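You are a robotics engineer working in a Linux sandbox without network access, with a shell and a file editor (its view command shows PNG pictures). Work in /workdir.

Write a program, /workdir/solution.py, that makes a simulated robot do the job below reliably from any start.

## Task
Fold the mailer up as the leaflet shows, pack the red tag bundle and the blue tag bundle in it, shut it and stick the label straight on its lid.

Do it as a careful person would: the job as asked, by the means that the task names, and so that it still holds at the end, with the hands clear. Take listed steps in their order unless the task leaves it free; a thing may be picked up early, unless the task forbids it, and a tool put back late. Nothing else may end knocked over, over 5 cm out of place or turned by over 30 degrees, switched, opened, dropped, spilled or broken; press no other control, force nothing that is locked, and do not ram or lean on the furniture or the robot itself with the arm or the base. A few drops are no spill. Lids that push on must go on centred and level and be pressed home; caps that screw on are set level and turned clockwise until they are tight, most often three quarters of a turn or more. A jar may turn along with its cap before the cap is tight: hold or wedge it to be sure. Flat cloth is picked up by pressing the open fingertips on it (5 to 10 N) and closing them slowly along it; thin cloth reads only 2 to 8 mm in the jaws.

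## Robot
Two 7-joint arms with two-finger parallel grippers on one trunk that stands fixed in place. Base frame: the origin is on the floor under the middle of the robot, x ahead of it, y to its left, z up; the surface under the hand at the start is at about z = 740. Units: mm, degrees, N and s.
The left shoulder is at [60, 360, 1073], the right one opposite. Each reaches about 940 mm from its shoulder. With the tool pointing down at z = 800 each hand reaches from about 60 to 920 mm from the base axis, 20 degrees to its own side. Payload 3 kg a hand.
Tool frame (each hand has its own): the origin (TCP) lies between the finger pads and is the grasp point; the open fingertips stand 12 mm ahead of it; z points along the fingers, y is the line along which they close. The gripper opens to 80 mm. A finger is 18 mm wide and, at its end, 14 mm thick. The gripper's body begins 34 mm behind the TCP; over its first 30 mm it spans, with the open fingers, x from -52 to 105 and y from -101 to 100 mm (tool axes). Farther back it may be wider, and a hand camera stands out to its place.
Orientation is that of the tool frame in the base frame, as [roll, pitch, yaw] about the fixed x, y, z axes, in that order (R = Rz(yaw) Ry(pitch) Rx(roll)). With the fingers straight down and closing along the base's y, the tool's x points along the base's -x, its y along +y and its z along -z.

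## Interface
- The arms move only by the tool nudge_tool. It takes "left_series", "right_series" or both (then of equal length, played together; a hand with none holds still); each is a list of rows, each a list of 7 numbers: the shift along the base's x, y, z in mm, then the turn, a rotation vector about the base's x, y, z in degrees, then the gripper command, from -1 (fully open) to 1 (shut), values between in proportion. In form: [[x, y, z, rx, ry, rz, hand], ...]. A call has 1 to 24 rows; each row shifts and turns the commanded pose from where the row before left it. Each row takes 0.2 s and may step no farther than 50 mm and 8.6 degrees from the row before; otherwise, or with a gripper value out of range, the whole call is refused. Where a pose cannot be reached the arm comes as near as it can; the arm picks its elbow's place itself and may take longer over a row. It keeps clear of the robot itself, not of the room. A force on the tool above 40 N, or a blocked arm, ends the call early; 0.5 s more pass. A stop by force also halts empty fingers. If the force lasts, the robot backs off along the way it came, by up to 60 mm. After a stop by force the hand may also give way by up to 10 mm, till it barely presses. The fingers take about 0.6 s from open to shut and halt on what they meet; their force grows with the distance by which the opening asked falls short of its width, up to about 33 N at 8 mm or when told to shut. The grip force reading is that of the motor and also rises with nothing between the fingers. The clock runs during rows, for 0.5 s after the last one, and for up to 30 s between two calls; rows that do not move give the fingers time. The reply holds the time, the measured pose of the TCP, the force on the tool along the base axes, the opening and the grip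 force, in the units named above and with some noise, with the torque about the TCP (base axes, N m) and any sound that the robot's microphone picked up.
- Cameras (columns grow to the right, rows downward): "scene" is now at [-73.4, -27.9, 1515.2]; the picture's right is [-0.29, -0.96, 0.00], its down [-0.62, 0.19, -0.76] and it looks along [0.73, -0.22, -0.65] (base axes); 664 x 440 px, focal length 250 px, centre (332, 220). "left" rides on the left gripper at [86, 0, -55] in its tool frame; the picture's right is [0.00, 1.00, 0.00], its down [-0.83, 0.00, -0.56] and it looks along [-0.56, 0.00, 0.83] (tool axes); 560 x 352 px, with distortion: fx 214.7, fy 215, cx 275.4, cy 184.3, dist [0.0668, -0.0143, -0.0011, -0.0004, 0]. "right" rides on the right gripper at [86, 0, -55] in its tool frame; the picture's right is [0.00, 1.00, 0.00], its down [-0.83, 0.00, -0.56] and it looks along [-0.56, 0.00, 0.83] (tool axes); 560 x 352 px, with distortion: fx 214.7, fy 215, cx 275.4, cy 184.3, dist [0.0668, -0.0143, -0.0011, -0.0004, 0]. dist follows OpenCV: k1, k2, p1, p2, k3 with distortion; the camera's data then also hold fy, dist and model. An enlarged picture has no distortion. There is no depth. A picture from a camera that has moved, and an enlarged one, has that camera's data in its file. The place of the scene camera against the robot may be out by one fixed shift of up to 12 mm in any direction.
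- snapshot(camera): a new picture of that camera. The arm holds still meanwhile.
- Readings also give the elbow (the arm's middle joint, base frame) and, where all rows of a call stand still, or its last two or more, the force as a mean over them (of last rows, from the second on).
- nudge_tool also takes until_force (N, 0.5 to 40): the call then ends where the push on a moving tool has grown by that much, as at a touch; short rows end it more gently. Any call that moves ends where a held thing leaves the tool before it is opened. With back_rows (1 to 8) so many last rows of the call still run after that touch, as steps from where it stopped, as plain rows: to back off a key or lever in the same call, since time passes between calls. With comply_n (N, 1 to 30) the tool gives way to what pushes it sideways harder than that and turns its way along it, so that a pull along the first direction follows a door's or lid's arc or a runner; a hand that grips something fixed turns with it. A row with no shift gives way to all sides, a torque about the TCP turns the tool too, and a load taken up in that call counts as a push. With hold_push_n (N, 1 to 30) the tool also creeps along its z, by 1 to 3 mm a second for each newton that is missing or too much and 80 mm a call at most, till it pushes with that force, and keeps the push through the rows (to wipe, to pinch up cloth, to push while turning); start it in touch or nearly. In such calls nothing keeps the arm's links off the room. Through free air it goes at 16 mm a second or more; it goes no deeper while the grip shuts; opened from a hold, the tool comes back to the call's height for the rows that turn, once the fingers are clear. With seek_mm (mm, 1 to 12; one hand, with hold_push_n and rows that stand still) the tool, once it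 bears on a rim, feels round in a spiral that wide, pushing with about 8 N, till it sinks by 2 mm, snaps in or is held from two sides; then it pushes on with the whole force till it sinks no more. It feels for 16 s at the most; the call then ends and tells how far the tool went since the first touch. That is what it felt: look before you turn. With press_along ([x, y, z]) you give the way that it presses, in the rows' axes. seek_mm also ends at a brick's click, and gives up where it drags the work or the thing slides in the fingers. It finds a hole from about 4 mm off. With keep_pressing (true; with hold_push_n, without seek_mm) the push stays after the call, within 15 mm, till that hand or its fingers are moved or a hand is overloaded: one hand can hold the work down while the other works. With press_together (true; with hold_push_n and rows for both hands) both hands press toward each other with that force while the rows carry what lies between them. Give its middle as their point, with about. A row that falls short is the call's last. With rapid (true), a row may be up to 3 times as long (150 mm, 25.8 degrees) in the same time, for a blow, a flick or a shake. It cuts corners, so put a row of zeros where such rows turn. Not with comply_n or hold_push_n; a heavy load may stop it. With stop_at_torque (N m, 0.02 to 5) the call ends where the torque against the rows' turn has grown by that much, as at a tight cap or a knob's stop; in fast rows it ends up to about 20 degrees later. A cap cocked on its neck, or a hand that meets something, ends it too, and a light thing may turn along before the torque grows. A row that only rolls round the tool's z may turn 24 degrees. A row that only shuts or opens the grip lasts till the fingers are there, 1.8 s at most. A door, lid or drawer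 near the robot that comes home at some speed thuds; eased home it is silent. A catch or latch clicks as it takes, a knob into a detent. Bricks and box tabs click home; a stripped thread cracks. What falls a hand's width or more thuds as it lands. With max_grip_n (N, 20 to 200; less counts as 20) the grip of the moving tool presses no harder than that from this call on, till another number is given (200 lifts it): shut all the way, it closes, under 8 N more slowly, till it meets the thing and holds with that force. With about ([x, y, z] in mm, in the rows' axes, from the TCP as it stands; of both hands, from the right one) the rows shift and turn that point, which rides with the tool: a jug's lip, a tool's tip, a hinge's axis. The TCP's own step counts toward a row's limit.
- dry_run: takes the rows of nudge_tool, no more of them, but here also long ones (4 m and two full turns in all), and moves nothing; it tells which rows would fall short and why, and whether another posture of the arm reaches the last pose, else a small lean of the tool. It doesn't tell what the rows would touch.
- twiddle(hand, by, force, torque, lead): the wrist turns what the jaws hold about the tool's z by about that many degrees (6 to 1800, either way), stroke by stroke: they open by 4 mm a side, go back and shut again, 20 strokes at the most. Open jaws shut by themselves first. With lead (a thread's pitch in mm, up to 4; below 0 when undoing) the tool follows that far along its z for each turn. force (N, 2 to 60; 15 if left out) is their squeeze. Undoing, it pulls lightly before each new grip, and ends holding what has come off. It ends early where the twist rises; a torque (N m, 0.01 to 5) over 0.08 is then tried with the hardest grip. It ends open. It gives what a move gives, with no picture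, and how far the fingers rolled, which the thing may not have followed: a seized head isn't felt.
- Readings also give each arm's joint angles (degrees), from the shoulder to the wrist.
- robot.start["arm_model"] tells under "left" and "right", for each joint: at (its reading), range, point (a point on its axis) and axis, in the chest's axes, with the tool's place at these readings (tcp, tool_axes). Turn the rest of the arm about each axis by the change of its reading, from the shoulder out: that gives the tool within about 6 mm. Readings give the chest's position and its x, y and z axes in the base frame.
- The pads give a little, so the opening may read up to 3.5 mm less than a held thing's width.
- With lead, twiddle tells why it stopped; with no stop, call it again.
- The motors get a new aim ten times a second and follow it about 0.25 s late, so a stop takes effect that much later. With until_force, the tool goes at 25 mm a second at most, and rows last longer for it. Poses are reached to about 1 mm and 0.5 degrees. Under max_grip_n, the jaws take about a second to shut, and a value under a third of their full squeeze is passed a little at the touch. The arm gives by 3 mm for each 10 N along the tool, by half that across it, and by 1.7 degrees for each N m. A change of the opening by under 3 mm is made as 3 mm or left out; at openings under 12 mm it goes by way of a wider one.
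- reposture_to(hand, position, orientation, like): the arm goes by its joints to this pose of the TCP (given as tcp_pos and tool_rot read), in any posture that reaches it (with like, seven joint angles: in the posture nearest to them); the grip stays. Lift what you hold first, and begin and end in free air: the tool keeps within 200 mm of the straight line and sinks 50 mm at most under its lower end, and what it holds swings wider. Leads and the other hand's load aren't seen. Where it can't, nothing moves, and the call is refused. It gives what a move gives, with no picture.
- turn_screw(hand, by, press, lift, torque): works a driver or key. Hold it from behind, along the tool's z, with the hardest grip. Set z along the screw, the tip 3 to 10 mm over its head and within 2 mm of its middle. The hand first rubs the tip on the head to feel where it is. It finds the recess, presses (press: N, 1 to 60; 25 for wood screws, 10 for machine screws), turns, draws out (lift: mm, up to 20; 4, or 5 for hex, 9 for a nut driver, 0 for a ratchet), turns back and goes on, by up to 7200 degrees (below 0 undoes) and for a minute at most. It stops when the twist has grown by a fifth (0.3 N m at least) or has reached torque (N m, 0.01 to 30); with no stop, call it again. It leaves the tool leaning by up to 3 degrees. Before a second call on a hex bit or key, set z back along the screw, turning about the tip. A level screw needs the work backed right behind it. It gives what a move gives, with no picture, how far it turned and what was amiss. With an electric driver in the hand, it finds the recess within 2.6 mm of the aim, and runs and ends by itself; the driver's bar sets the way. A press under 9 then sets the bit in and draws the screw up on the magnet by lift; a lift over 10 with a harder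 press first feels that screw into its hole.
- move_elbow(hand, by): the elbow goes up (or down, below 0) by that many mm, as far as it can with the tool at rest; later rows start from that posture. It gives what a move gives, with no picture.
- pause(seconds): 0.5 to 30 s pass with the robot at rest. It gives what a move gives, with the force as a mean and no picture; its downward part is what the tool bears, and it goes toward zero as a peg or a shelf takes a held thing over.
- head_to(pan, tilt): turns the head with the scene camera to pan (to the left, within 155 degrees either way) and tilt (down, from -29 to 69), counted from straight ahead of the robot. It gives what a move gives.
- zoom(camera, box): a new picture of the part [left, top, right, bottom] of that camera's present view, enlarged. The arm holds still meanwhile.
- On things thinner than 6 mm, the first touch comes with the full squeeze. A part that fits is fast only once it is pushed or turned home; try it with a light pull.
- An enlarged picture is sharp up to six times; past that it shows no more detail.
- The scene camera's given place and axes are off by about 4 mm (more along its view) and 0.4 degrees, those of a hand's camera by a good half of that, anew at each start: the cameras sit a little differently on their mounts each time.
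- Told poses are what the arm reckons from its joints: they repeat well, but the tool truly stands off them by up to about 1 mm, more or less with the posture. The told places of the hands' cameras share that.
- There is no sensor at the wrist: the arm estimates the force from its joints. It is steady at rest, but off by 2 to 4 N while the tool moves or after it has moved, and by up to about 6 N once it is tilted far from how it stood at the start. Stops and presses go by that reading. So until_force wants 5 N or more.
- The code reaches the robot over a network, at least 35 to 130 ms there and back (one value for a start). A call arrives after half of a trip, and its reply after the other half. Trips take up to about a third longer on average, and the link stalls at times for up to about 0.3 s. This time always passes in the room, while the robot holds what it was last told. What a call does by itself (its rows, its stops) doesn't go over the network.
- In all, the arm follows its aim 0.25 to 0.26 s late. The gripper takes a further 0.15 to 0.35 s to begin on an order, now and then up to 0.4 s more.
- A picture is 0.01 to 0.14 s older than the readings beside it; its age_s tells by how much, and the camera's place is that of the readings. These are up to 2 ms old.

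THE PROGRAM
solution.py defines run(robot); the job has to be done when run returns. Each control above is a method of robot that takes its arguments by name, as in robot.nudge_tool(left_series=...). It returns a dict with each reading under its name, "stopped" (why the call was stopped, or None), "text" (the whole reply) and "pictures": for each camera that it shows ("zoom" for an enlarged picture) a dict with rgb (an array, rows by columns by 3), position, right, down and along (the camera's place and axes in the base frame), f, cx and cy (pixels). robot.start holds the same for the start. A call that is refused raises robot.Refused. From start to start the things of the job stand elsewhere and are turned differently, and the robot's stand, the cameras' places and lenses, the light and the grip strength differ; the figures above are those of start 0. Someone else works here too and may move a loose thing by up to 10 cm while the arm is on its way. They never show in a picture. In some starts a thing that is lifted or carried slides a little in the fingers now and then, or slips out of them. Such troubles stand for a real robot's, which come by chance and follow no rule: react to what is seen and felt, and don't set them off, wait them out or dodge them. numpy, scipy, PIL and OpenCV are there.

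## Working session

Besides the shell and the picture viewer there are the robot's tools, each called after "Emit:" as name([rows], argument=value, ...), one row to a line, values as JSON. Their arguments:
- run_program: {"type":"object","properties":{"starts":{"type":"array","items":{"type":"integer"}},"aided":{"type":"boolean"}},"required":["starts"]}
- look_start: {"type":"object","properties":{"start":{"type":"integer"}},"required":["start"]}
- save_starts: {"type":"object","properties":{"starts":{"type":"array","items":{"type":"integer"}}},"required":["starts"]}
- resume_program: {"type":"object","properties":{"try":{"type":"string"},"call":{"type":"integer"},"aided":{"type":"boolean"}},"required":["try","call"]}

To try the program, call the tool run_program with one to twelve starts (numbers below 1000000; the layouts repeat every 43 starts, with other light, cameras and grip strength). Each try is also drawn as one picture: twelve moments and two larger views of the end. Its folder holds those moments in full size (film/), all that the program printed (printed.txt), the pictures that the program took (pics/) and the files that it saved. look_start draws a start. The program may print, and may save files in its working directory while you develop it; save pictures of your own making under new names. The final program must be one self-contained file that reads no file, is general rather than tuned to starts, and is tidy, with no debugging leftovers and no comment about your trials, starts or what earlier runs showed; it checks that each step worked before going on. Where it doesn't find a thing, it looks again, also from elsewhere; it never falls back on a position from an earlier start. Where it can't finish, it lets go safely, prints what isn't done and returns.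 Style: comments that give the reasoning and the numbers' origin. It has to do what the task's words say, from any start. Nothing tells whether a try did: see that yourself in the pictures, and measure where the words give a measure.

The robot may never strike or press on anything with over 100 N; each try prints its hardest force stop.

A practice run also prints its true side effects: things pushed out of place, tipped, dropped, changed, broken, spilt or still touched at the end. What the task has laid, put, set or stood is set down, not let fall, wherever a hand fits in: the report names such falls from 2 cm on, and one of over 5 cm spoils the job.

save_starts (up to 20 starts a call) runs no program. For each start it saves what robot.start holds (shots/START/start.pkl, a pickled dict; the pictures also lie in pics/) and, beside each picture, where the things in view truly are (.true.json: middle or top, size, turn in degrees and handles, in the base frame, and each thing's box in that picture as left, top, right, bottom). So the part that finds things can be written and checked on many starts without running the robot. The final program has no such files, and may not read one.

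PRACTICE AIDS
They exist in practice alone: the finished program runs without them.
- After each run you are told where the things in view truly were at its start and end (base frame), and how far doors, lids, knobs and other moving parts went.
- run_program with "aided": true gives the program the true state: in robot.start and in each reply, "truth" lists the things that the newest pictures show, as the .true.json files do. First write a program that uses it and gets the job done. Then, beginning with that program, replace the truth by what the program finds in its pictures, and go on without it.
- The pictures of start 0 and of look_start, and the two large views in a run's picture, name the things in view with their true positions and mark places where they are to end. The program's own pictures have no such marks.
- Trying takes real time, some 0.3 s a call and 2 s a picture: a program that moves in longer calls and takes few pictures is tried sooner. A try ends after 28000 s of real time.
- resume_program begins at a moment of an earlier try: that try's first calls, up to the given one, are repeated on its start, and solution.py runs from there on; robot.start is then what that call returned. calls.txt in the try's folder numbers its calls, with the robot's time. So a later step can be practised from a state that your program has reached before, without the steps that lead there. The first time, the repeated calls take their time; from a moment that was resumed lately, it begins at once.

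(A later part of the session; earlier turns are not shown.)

```bash
cd /workdir; cat src/e_job.py
```

```text
# ------------------------------------------------------------------ the job

REST = {'left': (470, 470), 'right': (470, -370)}
# Joint angles that lead reposture_to into the wanted posture. The arms are mirror images, so one
# set serves both. They come from the arm model, chosen to keep the joints off their limits.
AT_REST = (-12, -10, 0, 140, 0, 50, -12)
AT_TUCK = (21, 15, 2, 124, 38, 26, -82)
AT_ANCHOR = (-5, 46, 29, 105, 35, 40, -119)
AT_LABEL = (0, 20, 45, 130, -95, 62, 42)
SIDE = {'right': 1, 'left': -1}
OTHER = {'right': 'left', 'left': 'right'}
GRIP_X = 50.0       # the front wall and the tuck flap are pinched this far from the middle
BUNDLE_GRIP = 20    # N; the lightest grip that the robot offers


class Bench:
    """What is known about the table, and the ways to find out."""

    def __init__(self, robot):
        self.arms = Arms(robot)
        self.box, self.folds, self.bundles = None, {}, {}
        self.edge = self.leaflet = self.label = self.whole_view = None

    def rest(self, hand, height=290):
        self.arms.swing_to(hand, Pose((*REST[hand], TABLE + height), downward(-X), 80), AT_REST)

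    def overview(self):
        """The work area from the head; hands that are 460 mm up hide none of it."""
        for hand in HANDS:
            self.rest(hand, 460)
        if self.whole_view is None:
            self.arms.call('head_to', pan=0, tilt=48)
            self.whole_view = self.arms.look('scene')
        return self.arms.zoom(self.whole_view, np.array([580, -40, TABLE]), 680)

    def hand_views(self):
        """Pictures from both hands that cover the work area between them."""
        for hand, y, camera in (('left', 330, Y), ('right', -330, -Y), ('left', 330, -X), ('right', -330, -X)):
            self.rest(hand)
            self.arms.go(hand, Pose((500, y, TABLE + 290), downward(camera), 80))
            view = self.arms.look(hand)
            self.rest(hand)
            yield view

    def seek(self, what, see, view=None):
        """The first thing that `see` finds, from the head or else from the hands."""
        found = see(view or self.overview())
        views = self.hand_views()
        while not found:
            view = next(views, None)
            if view is None:
                raise Trouble(f'the {what} is nowhere to be seen')
            found = see(view)
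        return found

    def seek_blank(self, view=None):
        self.box = self.seek('flat mailer', lambda v: see_blank(v, self.edge), view).frame

    def seek_bundle(self, colour, view=None):
        # Farther left than the left hand's resting place stand other red and blue things.
        self.bundles[colour] = self.seek(colour + ' bundle', lambda v: next(
            (frame for frame in see_bundles(v, colour, self.edge) if frame.y < 560), None), view)

    def survey(self):
        view = self.overview()
        self.edge = self.seek("table's edge", see_edge, view)
        self.leaflet = see_leaflet(view, self.edge)
        self.seek_blank(view)
        self.label = self.seek('label', see_label, view)
        for colour in ('red', 'blue'):
            self.seek_bundle(colour, view)
        # The head's camera may be out by 20 mm, a hand's by a quarter of that.
        rough = self.edge
        self.edge = next((x for x in map(see_edge, self.hand_views()) if x and abs(x - rough) < 45), None)
        if self.edge is None:
            raise Trouble("the hands' cameras do not find the table's edge where the head's does")

    def calibrate(self):
        """Find how each hand's camera sits, from the flat blank seen with the hand turned two ways.

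        Tells whether the blank lay still meanwhile.
        """
        views = []
        self.rest('right')
        for hand in HANDS:
            for camera in (-SIDE[hand] * Y, -X):
                self.arms.go(hand, [Pose(self.box(0, 40, 170) + 30 * camera, downward(camera), 80)] * 2)
                views.append(self.arms.look(hand))
            self.rest(hand)
        fit = Fit(views, MAILER, self.box, mounts=('left', 'left', 'right', 'right'))
        if fit.support < 600 or fit.bare > .02:
            return False
        self.box = fit.frame
        self.arms.mounts.update(fit.mounts)
        return True

    def measure(self, hand, **loose):
        """Bring the mailer's place and the named folds up to date from where that hand is."""
        loose = {name.replace('_', ' '): spread for name, spread in loose.items()}
        # A fold that has been worked is known to a few degrees; an untouched one is flat.
        loose = {**{name: 3 for name in self.folds}, **loose}
        folds = {name: self.folds.get(name, 0) for name in loose}
        view = self.arms.look(hand)
        fit = Fit([view], MAILER, self.box, folds, loose, reaches=(24, 12, 6, 3, 2))
        if fit.support < 90 or fit.bare > .03:      # it may have been moved: try from where most card shows, too
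            start, _ = search(view, view.card - view.table.astype(float), MAILER, folds, self.box, 130, 40)
            other = Fit([view], MAILER, start, folds, loose, reaches=(24, 12, 6, 3, 2))
            fit = max(fit, other, key=Fit.merit)
        if fit.support < 40 or fit.bare > .1:
            raise Trouble('the mailer is not as it should be by now')
        self.box, self.folds = fit.frame, fit.folds
        return fit

    def unmoved(self, *hands):
        """Whether the mailer still lies where it was measured, as seen from a hand that is about to touch it."""
        fit = Fit([self.arms.look(hand) for hand in hands], MAILER, self.box, self.folds)
        return fit.support >= 25 and fit.bare < .05 and fit.frame.gap(self.box) < 12

    def has_left(self, view, fold, was):
        """Whether the card is gone from where it would stand out, were that fold still at the angle `was`."""
        then, now = (view.cover(MAILER.polygons(self.box, folds)) for folds in ({**self.folds, fold: was}, self.folds))
        beyond = (then > now) & view.clear
        return beyond.sum() > 100 and view.card[beyond].mean() < .5

    def look_down(self, hand, **loose):
        """Measure the mailer from above the upright lid, whose flap reaches up to 214 mm."""
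        self.arms.go(hand, [Pose(self.box(0, 0, 260), downward(self.box.way(0, -1)), 80)] * 2)
        return self.measure(hand, **loose)

    def carry_box(self, goal):
        """Take the box to another place by its finished right wall, gripped in front of the wing."""
        arms, start = self.arms, self.box
        grip = lambda box, opening=0, height=44: wall_grip(box, 'right', opening, height, -36)
        arms.go('right', [grip(start, 30, 245), grip(start, 30, 90), grip(start, 30)] + [grip(start)] * 4)
        arms.go('right', [grip(start.toward(goal, t)) for t in steps(0, 1, .1)])
        arms.go('right', [grip(goal, 30)] * 3 + [grip(goal, 30, 245)])
        self.box = goal


class Bundles(Bench):
    """Moving the tag bundles."""

    def bundle_grip(self, bundle, offset):
        """The left hand's grip across a bundle, `offset` from its middle toward the camera's end."""
        bearing = np.degrees(np.arctan2(*(bundle.origin - SHOULDER['left'])[1::-1]))
        # The last joint is in the middle of its range with the camera 140 degrees round from the arm.
        camera = heading(bearing + 140 + wrap(bundle.yaw - bearing - 140, 180))
        for lean in (0, 8, 15, 22):     # a far bundle is reached with the wrist leaning back
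            axes = downward(camera, camera * np.sign(camera @ -heading(bearing)), lean)
            pose = Pose(bundle(0, 0, 5 + TIP * cos(lean) + 9 * sin(lean)) + camera * offset, axes, 70)
            if max(stretch('left', pose), stretch('left', pose.raised(120))) < 700:
                break
        return pose

    def holds_bundle(self):
        return self.arms.aim['left'].opening == 0 and 32 < self.arms.opening('left') < 46

    def sight_bundle(self, colour, offset, height):
        """Look at a bundle from that height over its grip; tells whether it lies where it was last seen."""
        last = self.bundles[colour]
        self.arms.settle('left', self.bundle_grip(last, offset).raised(height))
        near = [frame for frame in see_bundles(self.arms.look('left'), colour, self.edge) if frame.gap(last, 0) < 150]
        if near:
            self.bundles[colour] = Frame(near[0].x, near[0].y, last.yaw + wrap(near[0].yaw - last.yaw, 180))
        elif height > 100:
            self.seek_bundle(colour)
        return bool(near) and self.bundles[colour].gap(last, 46) < height / 4

    def take_bundle(self, colour, offset):
        """Pick it up; gives the grip as it would be with the bundle lying at the base's origin."""
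        arms = self.arms
        for _ in range(8):
            if not (self.sight_bundle(colour, offset, 120) and self.sight_bundle(colour, offset, 40)):
                continue
            bundle = self.bundles[colour]
            grip = self.bundle_grip(bundle, offset)
            with contextlib.suppress(Trouble):      # a finger that lands on it shows in the opening below
                arms.go('left', [grip.raised(25), grip, grip], step=10)
                arms.grip('left', 0, 5, max_grip_n=BUNDLE_GRIP)
            if self.holds_bundle():
                own = Frame(bundle.x, bundle.y, bundle.yaw + 180 * (grip.axes[:, 0] @ bundle.way(1, 0) < 0))
                return Pose(own.to_own(grip.place), own.axes.T @ grip.axes, 0)
            self.drop_grip(70)
        raise Trouble(f'the {colour} bundle could not be gripped')

    @staticmethod
    def carrying(grip, frame, height):
        """The hand's pose that has the bundle at that frame, with its underside so high."""
        return Pose(frame.to_base(grip.place) + Z * height, frame.axes @ grip.axes, 0)

    def drop_grip(self, opening):
        self.arms.grip('left', opening)
        self.arms.go('left', self.arms.aim['left'].raised(120), max_grip_n=200)

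    def park_bundles(self):
        """Set both bundles down to the left of where the mailer is folded."""
        # Another job's parts lie there, from 108 to 302 mm behind the table's edge. The strip before them
        # serves unless it is too near the shoulder for the elbow; then the strip behind them is within reach.
        if self.edge > 360:
            slots = [Frame(self.edge + 52, y, 90) for y in (490, 380)]
        else:
            slots = [Frame(self.edge + 365, y, 180) for y in (420, 340)]
        for colour, slot in zip(sorted(self.bundles, key=lambda c: self.bundles[c].gap(slots[0], 0)), slots):
            for _ in range(4):
                grip = self.take_bundle(colour, 0)
                # Low, so that a slip is harmless, but over the other bundle; first to the strip, then along it.
                way = [self.arms.aim['left'].raised(26),
                       self.carrying(grip, Frame(slot.x, min(self.bundles[colour].y, slot.y), slot.yaw), 26),
                       self.carrying(grip, slot, 26)]
                self.arms.go('left', way, step=30)
                if self.holds_bundle():
                    self.arms.go('left', [self.carrying(grip, slot, .5)] * 2, step=6)
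                    self.drop_grip(60)
                    self.bundles[colour] = slot
                    break
                self.drop_grip(60)
                self.seek_bundle(colour)
            else:
                raise Trouble(f'the {colour} bundle keeps slipping out')

    def pack(self, colour, x):
        """Lay a bundle on the mailer's floor, lengthwise from front to back, at that x."""
        arms = self.arms
        # Gripped near its front end, the hand stays clear of the lid.
        grip = self.take_bundle(colour, 30)
        at = lambda x, y, z: self.carrying(grip, Frame(*self.box(x, y)[:2], self.box.yaw - 90), z)
        lifted = arms.aim['left'].raised(26)
        arms.go('left', [lifted, lifted.shifted(Y * min(0, 270 - lifted.place[1])),
                         at(-190, -30, 26), at(-150, -70, 80), at(x, -57, 80), at(x, -57, 80)], step=30)
        if self.holds_bundle():
            self.measure('left')
            # The palm meets the front wall's top with the bundle 6 mm over the floor. A bundle that has slid
            # forward in the fingers lands on that wall instead, and is tried again farther in.
            for y in (3, 10, 17):
                arms.go('left', [at(x, y - 30, 78), at(x, y, 74), at(x, y, 74)], step=20)
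                arms.feel('left', at(x, y, 8.5))
                if arms.aim['left'].place[2] < at(x, y, 40).place[2]:
                    break
            else:
                raise Trouble(f'the {colour} bundle does not go into the box')
            # Pushed against the back wall, it leaves room for the tuck flap.
            arms.go('left', [arms.aim['left'].shifted(self.box.way(0, 6, .5))] * 2, step=3)
            arms.grip('left', 45)
        arms.go('left', [at(x, y, z).opened(45) for y, z in ((3, 70), (-20, 230))], max_grip_n=200)

    def fill(self):
        """Pack until both bundles are seen in the box."""
        inside = dict.fromkeys(('red', 'blue'))
        for _ in range(6):
            colour = next(colour for colour, x in inside.items() if x is None)
            # The hand reaches 102 mm to either side of a bundle, lower than the walls' tops.
            if (abs(self.box.to_own(self.bundles[colour].origin)[:2]) < (200, 165)).all():
                self.look_down('right')
                self.carry_box(Frame(*self.box(0, 100)[:2], self.box.yaw))
                self.rest('right')
            self.pack(colour, -30 if any(x is not None and x > 0 for x in inside.values()) else 30)
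            view = self.look_down('left').views[0]
            inside = {colour: see_packed(view, colour, self.box) for colour in inside}
            if None not in inside.values():
                return
            self.rest('left')
            if inside[colour] is None:
                self.seek_bundle(colour)
        raise Trouble('the bundles keep slipping out')


def front_pinch(box, fold, opening=0, height=0, tip=0):
    """The right hand's pinch on the front wall; `tip` raises the floor about the back crease."""
    crease = box(GRIP_X, DEPTH - 2 * DEPTH * cos(tip), height + 2 * DEPTH * sin(tip))
    return Section(crease, box.way(0, 1), box.way(1, 0)).arc(47, fold, fold - 90, opening)


def tuck_pinch(box, hand, fold, opening=0, height=0, back=0, lag=0, pitch=14, x=GRIP_X):
    """A pinch 40 mm up the tuck flap, with the back wall and the lid in one plane at `fold`.

    The flap trails that plane by `lag` degrees; `back` withdraws the hand along the flap.
    """
    s = SIDE[hand]
    section = Section(box(s * x, DEPTH, height), box.way(0, -1), box.way(s, 0))
    u = -(WALL + LID) * cos(fold) - (40 + back) * cos(fold - lag)
    h = (WALL + LID) * sin(fold) + (40 + back) * sin(fold - lag)
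    return section.pose(u, h + HALF_CARD, fold - lag - 90, opening, pitch=pitch)


def holder(box, hand, opening=0, height=0):
    """The pinch that holds the lid upright, with the wrist leaning away from the other hand.
< truncated lines 287-472 >
....origin[:2], start.toward(goal, t).yaw), 55 + 35 * t)
               for t in steps(0, 1, .07)]
        arms.move(left=[tuck_pinch(box, 'left', fold) for box, fold in way],
                  right=[front_pinch(box, 86, height=1) for box, _ in way], step=20)
        self.pinches('left', 'tuck flap')
        arms.wait(2)
        # Ease the crease's spring off, or it would tip the box backward once the front is free.
        arms.go('left', [tuck_pinch(goal, 'left', 83, height=-1), tuck_pinch(goal, 'left', 76, height=-2, lag=-7)])
        self.box, self.folds['back'] = goal, 76
        arms.go('right', [front_pinch(goal, 86)] + [front_pinch(goal, 86, 40)] * 3 + [front_pinch(goal, 86, 40).backed(45)])
        arms.go('right', [self.over_flap('right', 150)] * 2)
        self.measure('right', right_front_ear=20, left_front_ear=20)
        arms.settle('right', self.over_flap('right', 24))
        arms.go('right', [self.over_flap('right', 12)] * 2, step=4)
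        x = -self.box.to_own(arms.pose('left').place)[0]
        at = lambda fold, opening=0: tuck_pinch(self.box, 'left', fold, opening, x=x,
                                                lag=np.interp(fold, (76, 90, 100, 149), (-7, 0, 0, 14)))
        arms.go('left', [at(fold) for fold in steps(76, 149, 5)])
        arms.wait(4)
        arms.go('left', [at(fold) for fold in steps(149, 90, 5)])
        self.renew_hold('left')
        self.folds['back'] = 90
        arms.go('right', self.over_flap('right', 30))

    def renew_hold(self, hand):
        """Loosen the pinch on the tuck flap, so that the box settles on the table, and take it afresh."""
        self.arms.go(hand, [self.arms.aim[hand].opened(30)] * 3 + [holder(self.box, hand, 30)])
        self.arms.go(hand, [holder(self.box, hand)] * 4 + [holder(self.box, hand, height=-1)])
        self.pinches(hand, 'tuck flap')

    def over_flap(self, hand, height):
        """Over the end of that side's flat flap, looking at the box; at 12 mm the fingertips hold it down."""
        s = SIDE[hand]
        return Pose(self.box(180 * s, 0, height), downward(self.box.way(s, 0)), 56)

    def inspect_side(self, hand, **loose):
        self.arms.go(hand, [self.over_flap(hand, 150)] * 2)
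        return self.measure(hand, **loose)

    def back_ear(self, hand):
        arms, box, s = self.arms, self.box, SIDE[hand]

        def push(fold):
            # The outer finger pushes the ear. The pitch keeps the hand off the lid and its wing.
            by = lambda folds, values: np.interp(fold, folds, values)
            opening = by((0, 20, 60, 90, 130), (80, 62, 72, 72, 28))
            return ear_pose(box, hand, 1, 88, fold, by((0, 90, 130), (42, 43, 42)), by((0, 20, 45), (24, 32, 36)), opening,
                            opening / 2 - by((90, 130), (HALF_CARD, 7)), 8, np.clip(fold, 0, 90),
                            by((0, 20, 45, 60, 90, 130), (34, 37, 27, 20, 19, 22)))

        outside = push(-18).shifted(box.way(60 * s, 0, 45))
        arms.swing_to(hand, outside.raised(120), (-14, 42, 39, 91, 5, 63, -100))
        arms.go(hand, outside)
        arms.settle(hand, push(-18))
        arms.go(hand, [push(fold) for fold in steps(-18, 128, 6)])
        arms.wait(4)
        arms.go(hand, [push(fold) for fold in steps(128, 70, 10)] + [push(70).shifted(box.way(10 * s, -30, 90))])

    def front_ear(self, hand):
        arms, box = self.arms, self.box
        pinch = lambda fold, opening=0, height=38: ear_pose(box, hand, -1, 90, fold, 35, height, opening)
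        arms.go(hand, [pinch(0, 76, 120), pinch(0, 76)])
        arms.grip(hand, 0)
        self.pinches(hand, 'front ear')

        def sweep(fold, height=38):
            # Beyond square, the outer finger's front corner pushes on alone. An ear that stuck out over
            # the side flap would be lifted by it, and would tip the front wall outward.
            corner = ear_pose(box, hand, -1, 90, fold, np.interp(fold, (90, 120), (26, 38)), height, 24, 12 - HALF_CARD, yaw=90)
            return corner.shifted(box.way(0, 9 - HALF_CARD * cos(fold)))

        arms.go(hand, [pinch(fold) for fold in steps(0, 90, 7)] + [pinch(90, 8), sweep(90), sweep(90)])
        arms.go(hand, [sweep(fold) for fold in steps(90, 152, 6)])
        arms.wait(3)
        arms.go(hand, [sweep(fold) for fold in steps(152, 78, 8)] + [sweep(78, 110)])

    def ears(self, hand):
        """Turn that side's two ears in; the other hand holds the lid."""
        back, front = hand + ' back ear', hand + ' front ear'
        to_do = [(back, 0, self.back_ear), (front, -28, self.front_ear)]
        self.inspect_side(hand)
        for _ in range(2):
            for _, _, turn_in in to_do:
                turn_in(hand)
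            self.folds.update({back: 75, front: 88})
            view = self.inspect_side(hand, **{back: 15, front: 15}).views[0]
            to_do = [(ear, was, turn_in) for ear, was, turn_in in to_do if not self.has_left(view, ear, was)]
            if not to_do:
                return
        raise Trouble(f'the {to_do[0][0]} does not stay turned in')

    def lift_flap(self, hand):
        """Get a finger under that side's flap, while the other hand tips the box, and crease it upward."""
        arms, box, s, other = self.arms, self.box, SIDE[hand], OTHER[hand]
        section = Section(box(WIDTH * s, 0), box.way(-s, 0), box.way(0, -1))
        # Rolled by 35 degrees, the lower finger reaches 24 mm in under an edge that is 30 mm up.
        hook = lambda x: section.pose(WIDTH - x, 30, -35, 76, -38, TIP - 24)
        held = arms.aim[other]
        tipped = lambda deg: held.raised(.5).turned(box(-211 * s, 0), box.way(0, -s), deg)

        def lift(fold):
            opening = np.interp(fold, (25, 50), (76, 24))
            return section.arc(120, fold, -35, opening, -opening / 2, TIP - 24, pitch=np.interp(fold, (30, 70), (0, 10)))

        arms.swing_to(hand, hook(234).raised(170), (5, 40, 10, 110, -10, 50, -10))
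        # 6 degrees would do, but a box that turns in the pinch by 4 takes its flap 20 mm away and 30 mm down.
        arms.move(**{hand: hook(234), other: tipped(10)})
        arms.go(hand, [hook(190)] * 2, step=10)
        arms.move(**{hand: [hook(190).shifted(box.way(1.5 * k * s, 0, 2.5 * k)) for k in range(1, 8)] + [lift(24)],
                     other: [tipped(deg) for deg in steps(10, 0, 1.5)] + [held]})
        arms.go(hand, [lift(fold) for fold in steps(24, 82, 4)])
        arms.wait(3)
        arms.go(hand, [lift(fold) for fold in steps(82, 42, 8)] + [lift(38).opened(50), lift(38).opened(50).backed(40)])

    def raise_side(self, hand):
        arms, outer, other = self.arms, hand + ' outer', OTHER[hand]
        for _ in range(3):
            self.lift_flap(hand)
            self.pinches(other, 'tuck flap')
            self.folds[outer] = 42
            arms.go(hand, [self.over_flap(hand, 170).shifted(self.box.way(30 * SIDE[hand], 0))] * 2)
            view = self.measure(hand, **{outer: 15}).views[0]
            if np.linalg.norm(arms.pose(other).place - holder(self.box, other).place) > 6:     # it slid in the pinch
                self.renew_hold(other)
                self.measure(hand)
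            if self.has_left(view, outer, 0):
                return
        raise Trouble(f'the {hand} side flap does not come up')

    def roll_side(self, hand):
        """Stand the flap up and roll its inner wall over the ears."""
        arms, box, s = self.arms, self.box, SIDE[hand]
        section = Section(box(WIDTH * s, -8), box.way(-s, 0), box.way(0, -1))
        back = 25 + FINGER      # the inner finger's back does the pushing

        def push(fold, out=0):
            # The jaws open only on the way up, which keeps the low side of the hand in from the feeder.
            u = -104 * cos(fold) - HALF_CARD * sin(fold) - np.interp(fold, (35, 75), (14, 0)) - out
            opening = np.interp(fold, (42, 70), (14, 50))
            return section.pose(u, HALF_CARD + 104 * sin(fold), -30, opening, opening / 2 + FINGER, TIP, pitch=8)

        def over(fold):
            radius = np.interp(fold, (0, 90), (47, 58))
            return section.pose(radius * sin(fold) - HALF_CARD * cos(fold), RIM + radius * cos(fold) + HALF_CARD * sin(fold),
                                np.interp(fold, (0, 80), (-30, 0)), 50, back, TIP, pitch=np.interp(fold, (40, 90), (8, 4)))

        # The outer finger's face stands at u while the inner one sweeps the inner wall down.
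        astride = lambda u, z, opening: section.pose(u, z, 0, opening, -opening / 2, TIP, pitch=4)
        arms.go(hand, push(38, 16).raised(70))
        arms.settle(hand, push(38, 16))
        arms.go(hand, [push(fold) for fold in steps(34, 90, 5)] + [over(fold) for fold in steps(0, 90, 7)])
        arms.go(hand, [astride(-5, 42, 50), astride(-3, 42, 50), astride(-3, 24, 50)], step=4)
        arms.go(hand, [astride(-2, 20, 38)] * 2 + [astride(-2, 18, 26)] * 3)
        if arms.opening(hand) > 30:
            raise Trouble(f'the {hand} inner wall does not go down')

    def lock_side(self, hand):
        """Press the inner wall's two tabs into the floor, with the jaws still astride the wall."""
        arms, box = self.arms, self.box
        # Here z is the height of the palm, which meets the wall's top at 61 mm and presses with 20 N at 48.
        home = lambda z, opening: wall_grip(box, hand, opening, z - PALM)
        # The slots leave the tabs 1.4 mm of play, and under a load the tabs do not slide. So the jaws shut to
        # centre the wall, set the tabs over the slots with an opening near 11 mm, and only then does the palm press.
        arms.heard = ''
        for opening in (10.6, 11.2, 10, 11.8, 0, 11, 10.4, 12.4, 9.6):
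            arms.go(hand, [home(63, 0)] * 4 + [home(63, 15)] * 3 + [home(63, opening)] * 5)
            with contextlib.suppress(Trouble):      # tabs that stand on the floor stop the press
                arms.go(hand, [home(z, opening) for z in (60, 57, 55, 53, 51, 50, 50)]
                        + [home(z, 14) for z in (50, 50, 50, 49.5, 49, 48, 48)], until_force=35)
            arms.go(hand, [home(z, 14) for z in (58, 63)])
            if arms.heard.count('click') >= 2:
                break
        else:
            raise Trouble(f"the {hand} wall's tabs do not click into the floor")
        arms.go(hand, [home(66, 24)] * 3 + [wall_grip(box, hand, 24)])
        self.folds.update({f'{hand} {name}': 90 for name in ('outer', 'top', 'inner', 'front ear', 'back ear')})

    def leave_tuck(self, hand):
        held = self.arms.aim[hand].opened(40)
        self.arms.go(hand, [held] * 3 + [held.backed(50), held.backed(50).shifted(self.box.way(150 * SIDE[hand], 0, 20))])

    def put_back(self, **loose):
        """Find the open box from above and, if it has been moved, put it where both arms can work on it."""
        for hand in HANDS:
            self.rest(hand)
        for _ in range(3):
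            self.look_down('right', **loose)
            if self.box.gap(self.stations()[2]) < 30 or self.folds['lid'] > 10:     # a lowered lid bars the grip
                self.arms.go('right', self.over_flap('right', 290))
                return
            self.carry_box(self.stations()[2])
        raise Trouble('the box does not stay in its place')

    def take_tuck(self, hand):
        arms = self.arms
        for _ in range(3):
            at = holder(self.box, hand, 60, 1)
            arms.swing_to(hand, at.backed(50).shifted(self.box.way(60 * SIDE[hand], 0, 10)), AT_TUCK)
            arms.go(hand, [at.backed(50)] * 2)
            if self.box.gap(self.stations()[2]) < 30 and self.unmoved(hand):
                with contextlib.suppress(Trouble):
                    arms.go(hand, [at] + [at.opened(0)] * 4 + [holder(self.box, hand, height=-1)])
                    return self.pinches(hand, 'tuck flap')
            self.leave_tuck(hand)
            self.put_back()
        raise Trouble(f'the {hand} hand does not get hold of the tuck flap')

    def change_sides(self):
        """Take the box by its finished wall to the third station, where the hands swap their roles."""
        arms, start = self.arms, self.box
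        arms.go('right', [wall_grip(start, 'right')] * 4)
        self.leave_tuck('left')
        self.box = self.stations()[2]
        arms.go('right', [wall_grip(start.toward(self.box, t), 'right') for t in steps(0, 1, .1)])
        arms.go('right', [wall_grip(self.box, 'right', 30)] * 3 + [wall_grip(self.box, 'right', 30, 90)])
        self.inspect_side('right')
        self.take_tuck('right')

    def wing(self, hand, start=-15, lid=0):
        """Turn that side's wing in from the fold `start`, with the hand pointing at it from the side."""
        arms, box, s = self.arms, self.box, SIDE[hand]

        def push(fold, opening, radius=47):
            # The front finger's tip rolls on the wing's outer face: with its back up to 90 degrees, then its pad.
            across, radius = (opening / 2 + FINGER, radius) if fold <= 90 else (opening / 2, radius - FINGER)
            x = 77 + radius * cos(fold) + HALF_CARD * sin(fold) + 9 * sin(25)
            y = 52.5 - radius * sin(fold) + HALF_CARD * cos(fold)
            upright = Pose(box(s * x, y + across, 120), tool_axes(box.way(-s * cos(25), 0, -sin(25)), Z), opening)
            return upright.backed(TIP).turned(box(0, DEPTH, RIM), box.way(1, 0), lid)

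        before = lambda fold: push(fold, np.interp(fold, (0, 70), (20, 48)), np.interp(fold, (-15, 0, 90), (45, 43, 47)))
        beyond = lambda fold: push(fold, np.interp(fold, (90, 125, 156), (48, 34, 16)))
        outside = before(start).shifted(box.way(45 * s, 0))
        arms.swing_to(hand, outside.raised(30), (5, 45, -10, 100, 80, 70, -20))
        arms.go(hand, outside)
        arms.settle(hand, before(start))
        arms.go(hand, [*map(before, steps(start, 90, 8)), *map(beyond, steps(90, 156, 8))])
        arms.wait(2)
        arms.go(hand, [*map(beyond, steps(156, 91, 10))]
                + [beyond(91).shifted(box.way(x * s, 0, z)) for x, z in ((60, 0), (90, 190))])
        self.folds[hand + ' wing'] = 90

    def wings(self):
        self.arms.go('left', wall_grip(self.box, 'left', 24, 90))
        self.inspect_side('left')
        self.wing('left')
        self.leave_tuck('right')
        self.take_tuck('left')
        self.inspect_side('right')
        self.wing('right')
        self.leave_tuck('left')

    def set_wings(self):
        """A wing that sticks out would land on the side wall and keep the lid from shutting."""
        for _ in range(4):
            self.put_back(right_wing=15, left_wing=15, lid=10)
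            hand = min(HANDS, key=lambda hand: self.folds[hand + ' wing'])
            if self.folds[hand + ' wing'] > 82 or self.folds['lid'] > 35:       # by then the wings are inside
                return
            self.wing(hand, self.folds[hand + ' wing'] - 20, self.folds['lid'])
        raise Trouble("the lid's wings do not stay turned in")
```

```bash
cd /workdir; cat src/f_finish.py
```

```text
def lid_lines(lid, tuck):
    """(y, z) of the tuck flap's crease and the directions of lid and flap, with the lid `lid` degrees open."""
    along_lid, along_flap = np.array([-cos(lid), sin(lid)]), np.array([-cos(lid - tuck), sin(lid - tuck)])
    return np.array([DEPTH, RIM]) + LID * along_lid, along_lid, along_flap


def flap_pinch(box, lid, tuck, opening=0, distance=40):
    crease, _, along_flap = lid_lines(lid, tuck)
    y, z = crease + distance * along_flap
    return Section(box(20, 0), box.way(0, -1), box.way(1, 0)).pose(-y, z, 90 - lid + tuck, opening, pitch=10)


def span(box, lid, tuck, on_lid=40, opening=None, roll=None):
    """The rear fingertip on the lid, `on_lid` from the flap's crease, and the front one 25 mm down the flap."""
    crease, along_lid, along_flap = lid_lines(lid, tuck)
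    rear = crease - on_lid * along_lid + HALF_CARD * along_lid[::-1] * (1, -1)
    gap = rear - (crease + 25 * along_flap + HALF_CARD * along_flap[::-1] * (1, -1))
    opening = np.hypot(*gap) if opening is None else opening
    roll = np.degrees(np.arctan2(gap[1], gap[0])) if roll is None else roll
    return Section(box(0, 0), box.way(0, -1), box.way(1, 0)).pose(
        -rear[0], rear[1], roll, opening, -opening / 2, TIP + 9 * sin(12), pitch=12)


LABEL_PITCH = -20   # the wrist leans to the left, away from the wall and from the last joint's end
LABEL_X = 20.5      # the leaflet shows the label this far right of the lid's middle
LID_TOP = RIM + HALF_CARD


def label_end(frame, z, fold, roll, opening=0):
    """The lower pad under the free end of a label that lies at height z and is bent up by `fold`.

    The label bends 28 mm from that end, which rests 11 mm up the pad.
    """
    section = Section(frame(0, -14.2, z - HALF_CARD), frame.way(0, 1), frame.way(1, 0))
    return section.arc(28.3, fold, -roll, opening, -opening / 2, TIP - 11, pitch=LABEL_PITCH)


def label_slope(frame, z, slope, roll):
    """The same pinch on a label that touches only with its far edge and rises from there by `slope`."""
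    section = Section(frame(0, 42.5, z - HALF_CARD), frame.way(0, 1), frame.way(1, 0))
    return section.arc(85, slope, -roll, 0, 0, TIP - 11, pitch=LABEL_PITCH)


class Job(Folding):
    """Shutting and labelling, and the order of it all."""

    def anchor(self):
        """Hold the box down with the left fingertips on the outer edge of its left wall, clear of the lid."""
        arms = self.arms
        for _ in range(3):
            self.set_wings()
            # With less lean the two wrists meet; with more, the box creeps out from under the fingertips.
            axes = downward(self.box.way(-1, 0), self.box.way(-1, 0), 38)
            at = lambda z: Pose(self.box(-WIDTH, 0, z), axes, 76).backed(TIP)
            arms.swing_to('left', at(130).shifted(self.box.way(-40, 0)), AT_ANCHOR)
            arms.settle('left', at(68))
            if self.unmoved('right'):
                arms.go('left', [at(52)] * 2, step=3)       # presses with about 15 N
                return
            self.weigh_anchor()
        raise Trouble('the box does not stay in its place')

    def weigh_anchor(self):
        self.arms.go('left', [self.arms.aim['left'].raised(z) for z in (22, 112)])

    def crease_tuck(self):
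        """Fold the tuck flap forward. The lid leans back meanwhile, which spares the wrist that much roll."""
        arms = self.arms
        self.anchor()
        box = self.box
        arms.swing_to('right', flap_pinch(box, 90, 0, distance=110), AT_TUCK)
        arms.go('right', [flap_pinch(box, 90, 0, 60, 90), flap_pinch(box, 90, 0, 60)])
        arms.grip('right', 0)
        self.pinches('right', 'tuck flap')
        arms.go('right', [flap_pinch(box, 90 + 50 * fold / 107, fold) for fold in steps(0, 107, 7)])
        arms.wait(2)
        arms.go('right', [flap_pinch(box, np.interp(fold, (62, 107), (90, 140)), fold) for fold in steps(107, 62, 7)]
                + [flap_pinch(box, 90, 62, 30)] * 3 + [flap_pinch(box, 96, 62, 50, 85)])
        self.folds.update(lid=-14, tuck=57)
        self.weigh_anchor()
        self.rest('right')
        self.rest('left')

    def lower_lid(self):
        """Draw the lid forward, bend the tuck flap in between two fingertips, feed it behind the front wall."""
        arms, box, bent = self.arms, self.box, 120
        pull, first = lambda lid: span(box, lid, 60, 9, 80, -15), 102 - self.folds['lid']
        arms.swing_to('right', pull(114).raised(70), (18, 32, 0, 92, 16, 60, -65))
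        arms.go('right', [pull(first).raised(40)] + [pull(lid) for lid in (first, *steps(first, 43, 5))])
        arms.go('right', [span(box, 42, 45, opening=80), span(box, 42, 45)])
        arms.go('right', [span(box, np.interp(tuck, (45, bent), (42, 35)), tuck) for tuck in steps(45, bent, 6)])
        arms.go('right', [span(box, lid, bent) for lid in steps(35, 21, 2)])
        # The flap's tip is 13 mm in. The front finger swings off it while the rear one takes the lid on down.
        press = lambda lid: span(box, lid, bent, opening=np.interp(lid, (4, 12), (20, 54)),
                                 roll=np.interp(lid, (2, 15, 21), (0, -18, 12)))
        arms.go('right', [press(21)] * 2 + [press(lid) for lid in (*steps(21, 15, 1.5), *steps(15, -4, 2))])
        arms.go('right', press(0).raised(15))

    def shut(self):
        arms = self.arms
        for _ in range(3):
            self.anchor()
            jammed = True
            with contextlib.suppress(Trouble):
                self.lower_lid()
                jammed = False
            arms.go('right', [arms.aim['right'].opened(70).raised(z) for z in (0, 0, 150)])
            self.weigh_anchor()
            self.rest('left')
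            arms.go('right', [self.over_flap('right', 230)] * 2)
            # A lid whose flap has missed springs far up. The last 10 degrees do not show in the outline.
            view = arms.look('right')
            fit = max((Fit([view], MAILER, self.box, {**self.folds, 'lid': lid, 'tuck': 90}, {'lid': 15, 'tuck': 15})
                       for lid in (80, 60, 40, 20)), key=Fit.merit)
            self.box, self.folds = fit.frame, fit.folds
            if self.folds['lid'] > 72 and not jammed:
                self.folds.update(lid=90, tuck=90)
                return
        raise Trouble('the lid does not stay shut')

    def find_label(self):
        """Look at the label from above; if it is not there, look for it anew."""
        for _ in range(2):
            self.rest('right')
            self.arms.go('right', [Pose(self.label(0, -20, 200), downward(-Y), 80)] * 2)
            found = see_label(self.arms.look('right'))
            self.rest('right')
            self.label = found or self.seek('label', see_label)
            if found:
                return

    def take_label(self):
        """Lift the label's free end on the lower pad till it lies flat there, pinch it and peel the label off."""
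        arms, roll = self.arms, 40
        lift = lambda fold, opening: label_end(self.label, FEEDER_HEIGHT, fold, roll, opening)
        for _ in range(3):
            self.find_label()
            outside = lift(-15, 52).shifted(self.label.way(0, -25))
            arms.swing_to('right', outside.raised(55), arms.roomy_posture('right', outside.raised(35)))
            check = fit_label(arms.look('right'), self.label, FEEDER_HEIGHT)
            if check.support > 10 and check.frame.gap(self.label, 40) < 10:
                break
        else:
            raise Trouble('the label is not where it was seen')
        arms.settle('right', outside)
        arms.go('right', [lift(fold, 52) for fold in (-15, *steps(-15, 90 - roll, 8))], step=8)
        arms.go('right', [lift(90 - roll, opening) for opening in (44, 36, 28, 20, 12, 4, 0, 0, 0, 0)])
        arms.go('right', [label_slope(self.label, FEEDER_HEIGHT, slope, roll) for slope in (22, 35, 50)], step=5)
        arms.go('right', arms.aim['right'].shifted(self.label.way(0, -15, 25)), step=10)

    def label_place(self):
        return Frame(*self.box(LABEL_X, 0)[:2], self.box.yaw)

    def bring_label(self):
        """Hold the label over the lid, where the left hand's camera sees both."""
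        arms = self.arms
        # At a roll of 58 degrees the low side of the hand just clears the table.
        over = lambda: label_slope(self.label_place(), LID_TOP + 30, 32, 58)
        for _ in range(3):
            self.take_label()
            arms.swing_to('right', over().shifted(self.box.way(50, 0, 35)), AT_LABEL)
            for _ in range(3):
                arms.move(left=[self.over_flap('left', 170).shifted(self.box.way(0, 20))] * 2, right=[over()] * 2)
                before = self.box
                view = self.measure('left').views[0]
                if self.box.gap(before) < 12:
                    break
            self.rest('left')
            held = np.array([arms.pose('right').backed(-ahead).place for ahead in range(25, 70, 5)])
            if view.sample(view.paper, view.project(held)).mean() > .4:
                return
            arms.go('right', over().raised(100))
        raise Trouble('the label does not come off the feeder')

    def stick_label(self):
        """Touch the lid with the label's far edge, roll the label down on it and get the pad off the glue."""
        arms, box, goal = self.arms, self.box, self.label_place()
        arms.settle('right', label_slope(goal, LID_TOP + 15, 37, 58))
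        arms.go('right', [label_slope(goal, LID_TOP, slope, 58) for slope in steps(40, 20, 3)]
                + [label_end(goal, LID_TOP + z, 90 - roll, roll) for roll, z in ((52, 9), (46, 5), (40, 2), (40, 0))], step=3)
        # The glue holds on the pad about as well as on the lid. So the hand stands up until the free fingertip
        # holds the label down, and only then does the other finger draw away.
        arms.go('right', [label_end(goal, LID_TOP, 50, 40, opening) for opening in (0, 6, 12, 18, 24, 30, 30)]
                + [label_end(goal, LID_TOP, 50 - 22 * t, 40 - 45.5 * t, 30 + 10 * t) for t in steps(0, 1, .1)])
        holding = arms.aim['right']
        away = holding.axes[:, 1] * np.sign(holding.axes[:, 1] @ box.way(0, -1))
        arms.go('right', [holding.shifted(away * (opening - 40) / 2).opened(opening) for opening in (*steps(40, 70, 3), 70, 70)])
        arms.go('right', [arms.aim['right'].raised(z) for z in (10, 25, 55, 85)])

    def smooth_label(self):
        """Press the label on at six places, with about 10 N each."""
        arms, box = self.arms, self.box
        press = lambda x, z, opening: Pose(box(LABEL_X + x, 0, LID_TOP + z + TIP), downward(box.way(1, 0)), opening)
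        arms.swing_to('right', press(0, 85, 50), AT_REST)       # the elbow comes in from the wall
        for x, opening in ((-15, 50), (15, 50), (15, 0), (-15, 0)):
            arms.settle('right', press(x, 12, opening))
            arms.go('right', [press(x, -5, opening)] * 3 + [press(x, 12, opening)], step=3)
        arms.go('right', [self.over_flap('right', 150).shifted(box.way(-80, 0))] * 2)
        fit = fit_label(self.measure('right').views[0], self.label_place(), LID_TOP)
        self.rest('right')
        if fit.support < 20 or fit.frame.gap(self.label_place(), 50) > 15:
            raise Trouble('the label does not lie straight in its place')

    def let_go(self):
        """Set down a bundle that is still held, then open both hands and lift them clear."""
        arms = self.arms
        failures = (Trouble, arms.robot.Refused)
        arms.sync(*HANDS)
        with contextlib.suppress(*failures):
            if self.holds_bundle():
                arms.feel('left', arms.aim['left'].raised(TABLE + TIP + 5 - arms.aim['left'].place[2]))
        for hand in HANDS:
            with contextlib.suppress(*failures):
                held = arms.aim[hand].opened(min(arms.opening(hand) + 20, 80))
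                clear = held.backed(40)
                arms.go(hand, [held] * 4 + [clear, clear.raised(max(TABLE + 260 - clear.place[2], 0))], step=20)

    def plan(self):
        """The steps in the leaflet's order, each with the part of the job that it belongs to."""
        side = lambda hand: [(f'the {hand} wall', step, hand)
                             for step in (self.ears, self.raise_side, self.roll_side, self.lock_side)]
        return [('finding the things', self.survey), ('making room', self.park_bundles),
                *[('the front wall', step) for step in (self.get_hold, self.front_wall, self.take_lid, self.crease_front)],
                ('the back wall', self.back_wall), *side('right'), ('the left wall', self.change_sides), *side('left'),
                ("the lid's wings", self.wings), ('the tuck flap', self.crease_tuck),
                ('packing the bundles', self.fill), ('shutting the lid', self.shut),
                *[('the label', step) for step in (self.bring_label, self.stick_label, self.smooth_label)]]


def run(robot):
    job = Job(robot)
    plan = job.plan()
    for done, (_, step, *arguments) in enumerate(plan):
        try:
            step(*arguments)
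        except (Trouble, robot.Refused) as trouble:
            job.let_go()
            print(f"Stopped: {trouble}. Not done: {', '.join(dict.fromkeys(part for part, *_ in plan[done:]))}.")
            return
```

```bash
cd /workdir; sed -n 284,476p src/e_job.py
```

```text
def holder(box, hand, opening=0, height=0):
    """The pinch that holds the lid upright, with the wrist leaning away from the other hand.

    The lid's crease gives by 4 degrees, so the back wall then leans out by 2 or 3: the side walls'
    tops only fit between front and back wall while these do not lean in.
    """
    return tuck_pinch(box, hand, 90.3, opening, height, lag=-1.2, pitch=25)


def ear_pose(box, hand, end, wall, fold, radius, height, opening, across=0, ahead=0, yaw=None, pitch=0):
    """A tool point (see Section.pose) on an ear, `radius` from its crease and `height` up the wall.

    `end` is 1 for the back wall and -1 for the front one, which stands at `wall` degrees.
    """
    s, yaw = SIDE[hand], fold if yaw is None else yaw
    up = box.way(0, end * cos(wall), sin(wall))
    along = lambda a: box.way(s * cos(a), -end * sin(wall) * sin(a), cos(wall) * sin(a))
    axes = tool_axes(-up * cos(pitch) - along(yaw) * sin(pitch), end * along(yaw))
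    point = box(85 * s, DEPTH * end, HALF_CARD) + up * height + along(fold) * radius
    return Pose(point - along(yaw - 90) * across - axes[:, 2] * ahead, axes, opening)


def wall_grip(box, hand, opening=0, height=44, y=-8):
    return Pose(box(85 * SIDE[hand], y, height), downward(box.way(0, -1)), opening)


class Folding(Bundles):
    """Folding the blank into an open box.

    A crease keeps about two thirds of what it is bent beyond 14 degrees, so whatever has to
    stand by itself is bent well past its place and then let back.
    """

    def pinches(self, hand, what):
        if not 1.5 < self.arms.opening(hand) < 6:       # the card reads 2.8 mm, empty jaws 0
            raise Trouble(f'the {hand} hand has not got the {what}')

    def stations(self):
        """Where the mailer lies for the first folds, for its right side and for its left side."""
        # 590 mm out, both arms work round it with room to spare; a forearm passes up to 210 mm behind it.
        x = min(590, self.leaflet - 228)
        # The feeder ends 75 mm left of the label; at the three stations the right hand reaches out that low
        # by 215, 335 and 205 mm.
        clear = self.label.y + 75 + 10
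        return (Frame(490 + (self.edge - 285) * .35, max(0, clear + 215), -22),
                Frame(x, max(50, clear + 335), -62), Frame(x, max(-50, clear + 205), -108))

    def slide_blank(self, goal, near, straight):
        """Drag the blank with one fingertip pair of each hand until it is that near to the goal."""
        # Leaning outward keeps the wrists apart; leaning more, the left camera would graze the parts beside it.
        arms, lean = self.arms, {'left': 10, 'right': 16}
        for _ in range(12):
            middle, target = self.box(0, 40), goal(0, 40)     # 105 mm round this point there is card all over
            way, twist = target - middle, wrap(goal.yaw - self.box.yaw)
            if abs(way[0]) < near and abs(way[1]) < 2 * near and abs(twist) < straight:
                return
            # The card lags the fingers by a tenth of the way and a quarter of the turn.
            length = np.linalg.norm(way)
            way *= 1 + min(.1 * length + 4, 12) / max(length, 4)
            twist = np.clip(1.25 * twist + 8 * np.sign(twist) * (abs(twist) > 4), -70, 70) * (abs(twist) > straight / 2)

            # Where the right hand would meet the feeder, it pulls alone, at the middle.
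            alone = np.linalg.norm(middle - 105 * heading(90 - twist / 2) - 55 * Y - self.label(0, 40)) < 205
            twist, aside = (0, {'left': 105 * Y + 10 * Z, 'right': 105 * Y}) if alone else (twist, dict.fromkeys(HANDS, 0))

            def hands(shares, z):
                return {hand: [Pose(middle + way * t - SIDE[hand] * 105 * heading(90 + twist * (t - .5)) + aside[hand] + Z * z,
                                    downward(-SIDE[hand] * Y, -SIDE[hand] * Y, lean[hand]), 0) for t in shares] for hand in HANDS}

            arms.move(**hands([0, 0], 150))
            if self.follow_blank() > 15:        # it has been moved meanwhile
                continue
            arms.move(**hands([0, 0], 23))
            arms.sync(*HANDS)
            arms.move(**hands([0, 0], 14.3), step=3)      # 2.5 mm into the card presses with about 8 N
            with contextlib.suppress(Trouble):      # a stroke that is cut short only leaves more for the next
                arms.move(**hands(steps(0, 1, 8 / (length + 105 * abs(np.radians(twist)) + 1)), 14.3))
            arms.move(**{hand: arms.aim[hand].raised(10) for hand in HANDS}, step=4)
            arms.move(**{hand: [arms.aim[hand].raised(125)] * 2 for hand in HANDS})
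            turned = Frame(0, 0, self.box.yaw + .75 * twist)
            middle = (arms.aim['left'].place + arms.aim['right'].place) / 2 - aside['right']
            self.box = Frame(*(middle - .07 * way - turned.way(0, 40))[:2], turned.yaw)
            self.follow_blank()
        raise Trouble('the blank does not slide into place')

    def follow_blank(self):
        """Find the blank under the raised hands; gives how far it lay from where it was thought to."""
        views, guess = [self.arms.look(hand) for hand in HANDS], self.box
        start, _ = search(views[0], views[0].card - views[0].table.astype(float), MAILER, {}, guess, 120, 40)
        fit = Fit(views, MAILER, start)
        if fit.support > 140 and fit.bare < .04:
            self.box = fit.frame
        else:
            self.seek_blank()
        return self.box.gap(guess)

    def bring_to_edge(self):
        """A flat card cannot be pinched off the table, so slide its front wall out over the edge."""
        # It sweeps a circle of 240 mm radius when it turns, so it is turned where the table is clear.
        clear = Frame(min(max(self.edge + 130, 470), self.leaflet - 255), 40, self.box.yaw)
        if abs(wrap(self.box.yaw + 90)) > 25:
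            self.slide_blank(Frame(*clear(0, -40)[:2], clear.yaw), 40, 180)
            self.slide_blank(Frame(clear.x - 40, clear.y, -90), 60, 30)
        # 35 mm of overhang suits the finger. Nearer than 256 mm the hand would meet the robot's base plate,
        # and farther out than 380 mm the wrist has no room.
        self.slide_blank(Frame(np.clip(self.edge - 35, 256, 380) + 111, 94, -90), 7, 7)

    def hook_front(self):
        """Hook the front wall up from below and pinch it; tells whether the blank was still in place for that."""
        arms, box = self.arms, self.box
        section = Section(box(GRIP_X, DEPTH), box.way(0, 1), box.way(1, 0))
        hook = lambda fold, out=0: section.arc(165 + out, fold, np.interp(fold, (0, 9), (-21, -27)), 56, -28, TIP - 15)
        hold = lambda z, y=88: Pose(box(-48, y, z), downward(box.way(0, -1), box.way(0, 1), 35), 80)
        arms.swing_to('left', hold(200, 140), (-22, 56, 50, 105, -25, 72, 30))
        arms.swing_to('right', hook(-1, 15).raised(170), (15, 40, 40, 133, -105, 40, 52))
        arms.move(left=[hold(45)] * 2, right=[hook(-1, 15).raised(45)] * 2)
        if not self.unmoved(*HANDS):
            arms.move(**{hand: arms.aim[hand].raised(130) for hand in HANDS})
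            return False
        arms.move(left=[hold(26)] * 2, right=[hook(-1, 15)] * 2, step=20)
        arms.sync(*HANDS)
        arms.move(left=[hold(13)] * 2, right=[hook(-1)] * 2, step=6)
        # With the back wall held down, floor and front wall rise as one, till the jaws can close on them.
        arms.go('right', [hook(fold) for fold in steps(-1, 58, 3)])
        arms.go('right', [front_pinch(box, 63, 20, tip=56)] + [front_pinch(box, 63, tip=56)] * 4)
        self.pinches('right', 'front wall')
        arms.wait(3)
        arms.go('right', [front_pinch(box, 63, tip=tip) for tip in steps(56, 30, 5)])
        arms.go('left', [hold(40, 98), hold(200, 140)])
        self.rest('left')
        return True

    def get_hold(self):
        for _ in range(4):
            self.bring_to_edge()
            if self.calibrate() and self.hook_front():
                return
            self.seek_blank()
        raise Trouble("the blank does not stay at the table's edge")

    def front_wall(self):
        """Crease the pinched front wall and take the blank by it to the first station."""
        arms, box = self.arms, self.box
        # Set the floor down on the table; the last 3 degrees slowly, as a pinched crease is stiff.
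        box = Frame(max(box.x, self.edge + 110), box.y, box.yaw)
        arms.go('right', [front_pinch(box, 70, tip=tip) for tip in (30, *steps(30, 3, 5), *steps(3, 0, .75))], step=15)
        arms.go('right', [front_pinch(box, fold) for fold in (*steps(70, 126, 5), *steps(126, 80, 6))])
        self.box, self.folds = self.stations()[0], {'front': 80, 'back': 25, 'lid': 0, 'tuck': 0}
        # A low elbow would swing out to the room's wall on the way; 1305 mm is near the top of its circle.
        arms.call('move_elbow', hand='right', by=max(5, 1305 - arms.reply['right_elbow'][2]))
        arms.go('right', [front_pinch(box.toward(self.box, t), 80, height=1) for t in steps(0, 1, .08)], step=20)
        self.pinches('right', 'front wall')

    def take_lid(self):
        """The first fold has left the back wall and the lid some 25 degrees up: pinch the tuck flap there."""
        arms = self.arms
        arms.swing_to('left', tuck_pinch(self.box, 'left', 24, back=60, lag=-15).raised(120), (10, 40, 0, 110, 60, 90, -60))
        arms.grip('left', 80)
        self.measure('left', back=8)
        at = lambda *rest, **options: tuck_pinch(self.box, 'left', 24, *rest, lag=-10, **options)
        arms.go('left', [at(80, back=60), at(80)])
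        arms.grip('left', 0)
        self.pinches('left', 'tuck flap')

    def crease_front(self):
        """The hand cannot roll far enough with the wall pinched, so one fingertip lays it nearly flat."""
        arms, box = self.arms, self.box

        def push(fold, x=-20):
            u, h = -42 * cos(fold) - HALF_CARD * sin(fold), 42 * sin(fold) + HALF_CARD * (1 - cos(fold))
            return Section(box(x, -DEPTH), box.way(0, 1), box.way(1, 0)).pose(u, h, 0, 30, -15, TIP)

        arms.go('right', [front_pinch(box, 75)] + [front_pinch(box, 75, 30)] * 3 + [push(62, GRIP_X), push(62)])
        arms.go('right', [push(fold) for fold in (*steps(62, 125, 6), *steps(125, 152, 3))])
        for fold in (158, 164, 170):    # from 140 degrees on the ears bear on the side flaps and give slowly
            arms.go('right', [push(fold - 3), push(fold)])
            arms.wait(2)
        arms.go('right', [push(fold) for fold in steps(170, 72, 7)] + [front_pinch(box, 86, 30)])
        arms.grip('right', 0)
        self.pinches('right', 'front wall')
        self.folds.update({'front': 87, 'right front ear': -30, 'left front ear': -30})

    def back_wall(self):
        """Raise the back wall by the tuck flap, on the way to the second station, and crease it there."""
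        arms, start, goal = self.arms, self.box, self.stations()[1]
        arms.go('left', [tuck_pinch(start, 'left', fold, height=-1, lag=np.interp(fold, (24, 36), (-10, 0)))
                         for fold in steps(24, 55, 4)])
        way = [(Frame(*start.toward(goal, t * t).origin[:2], start.toward(goal, t).yaw), 55 + 35 * t)
               for t in steps(0, 1, .07)]
        arms.move(left=[tuck_pinch(box, 'left', fold) for box, fold in way],
                  right=[front_pinch(box, 86, height=1) for box, _ in way], step=20)
        self.pinches('left', 'tuck flap')
```

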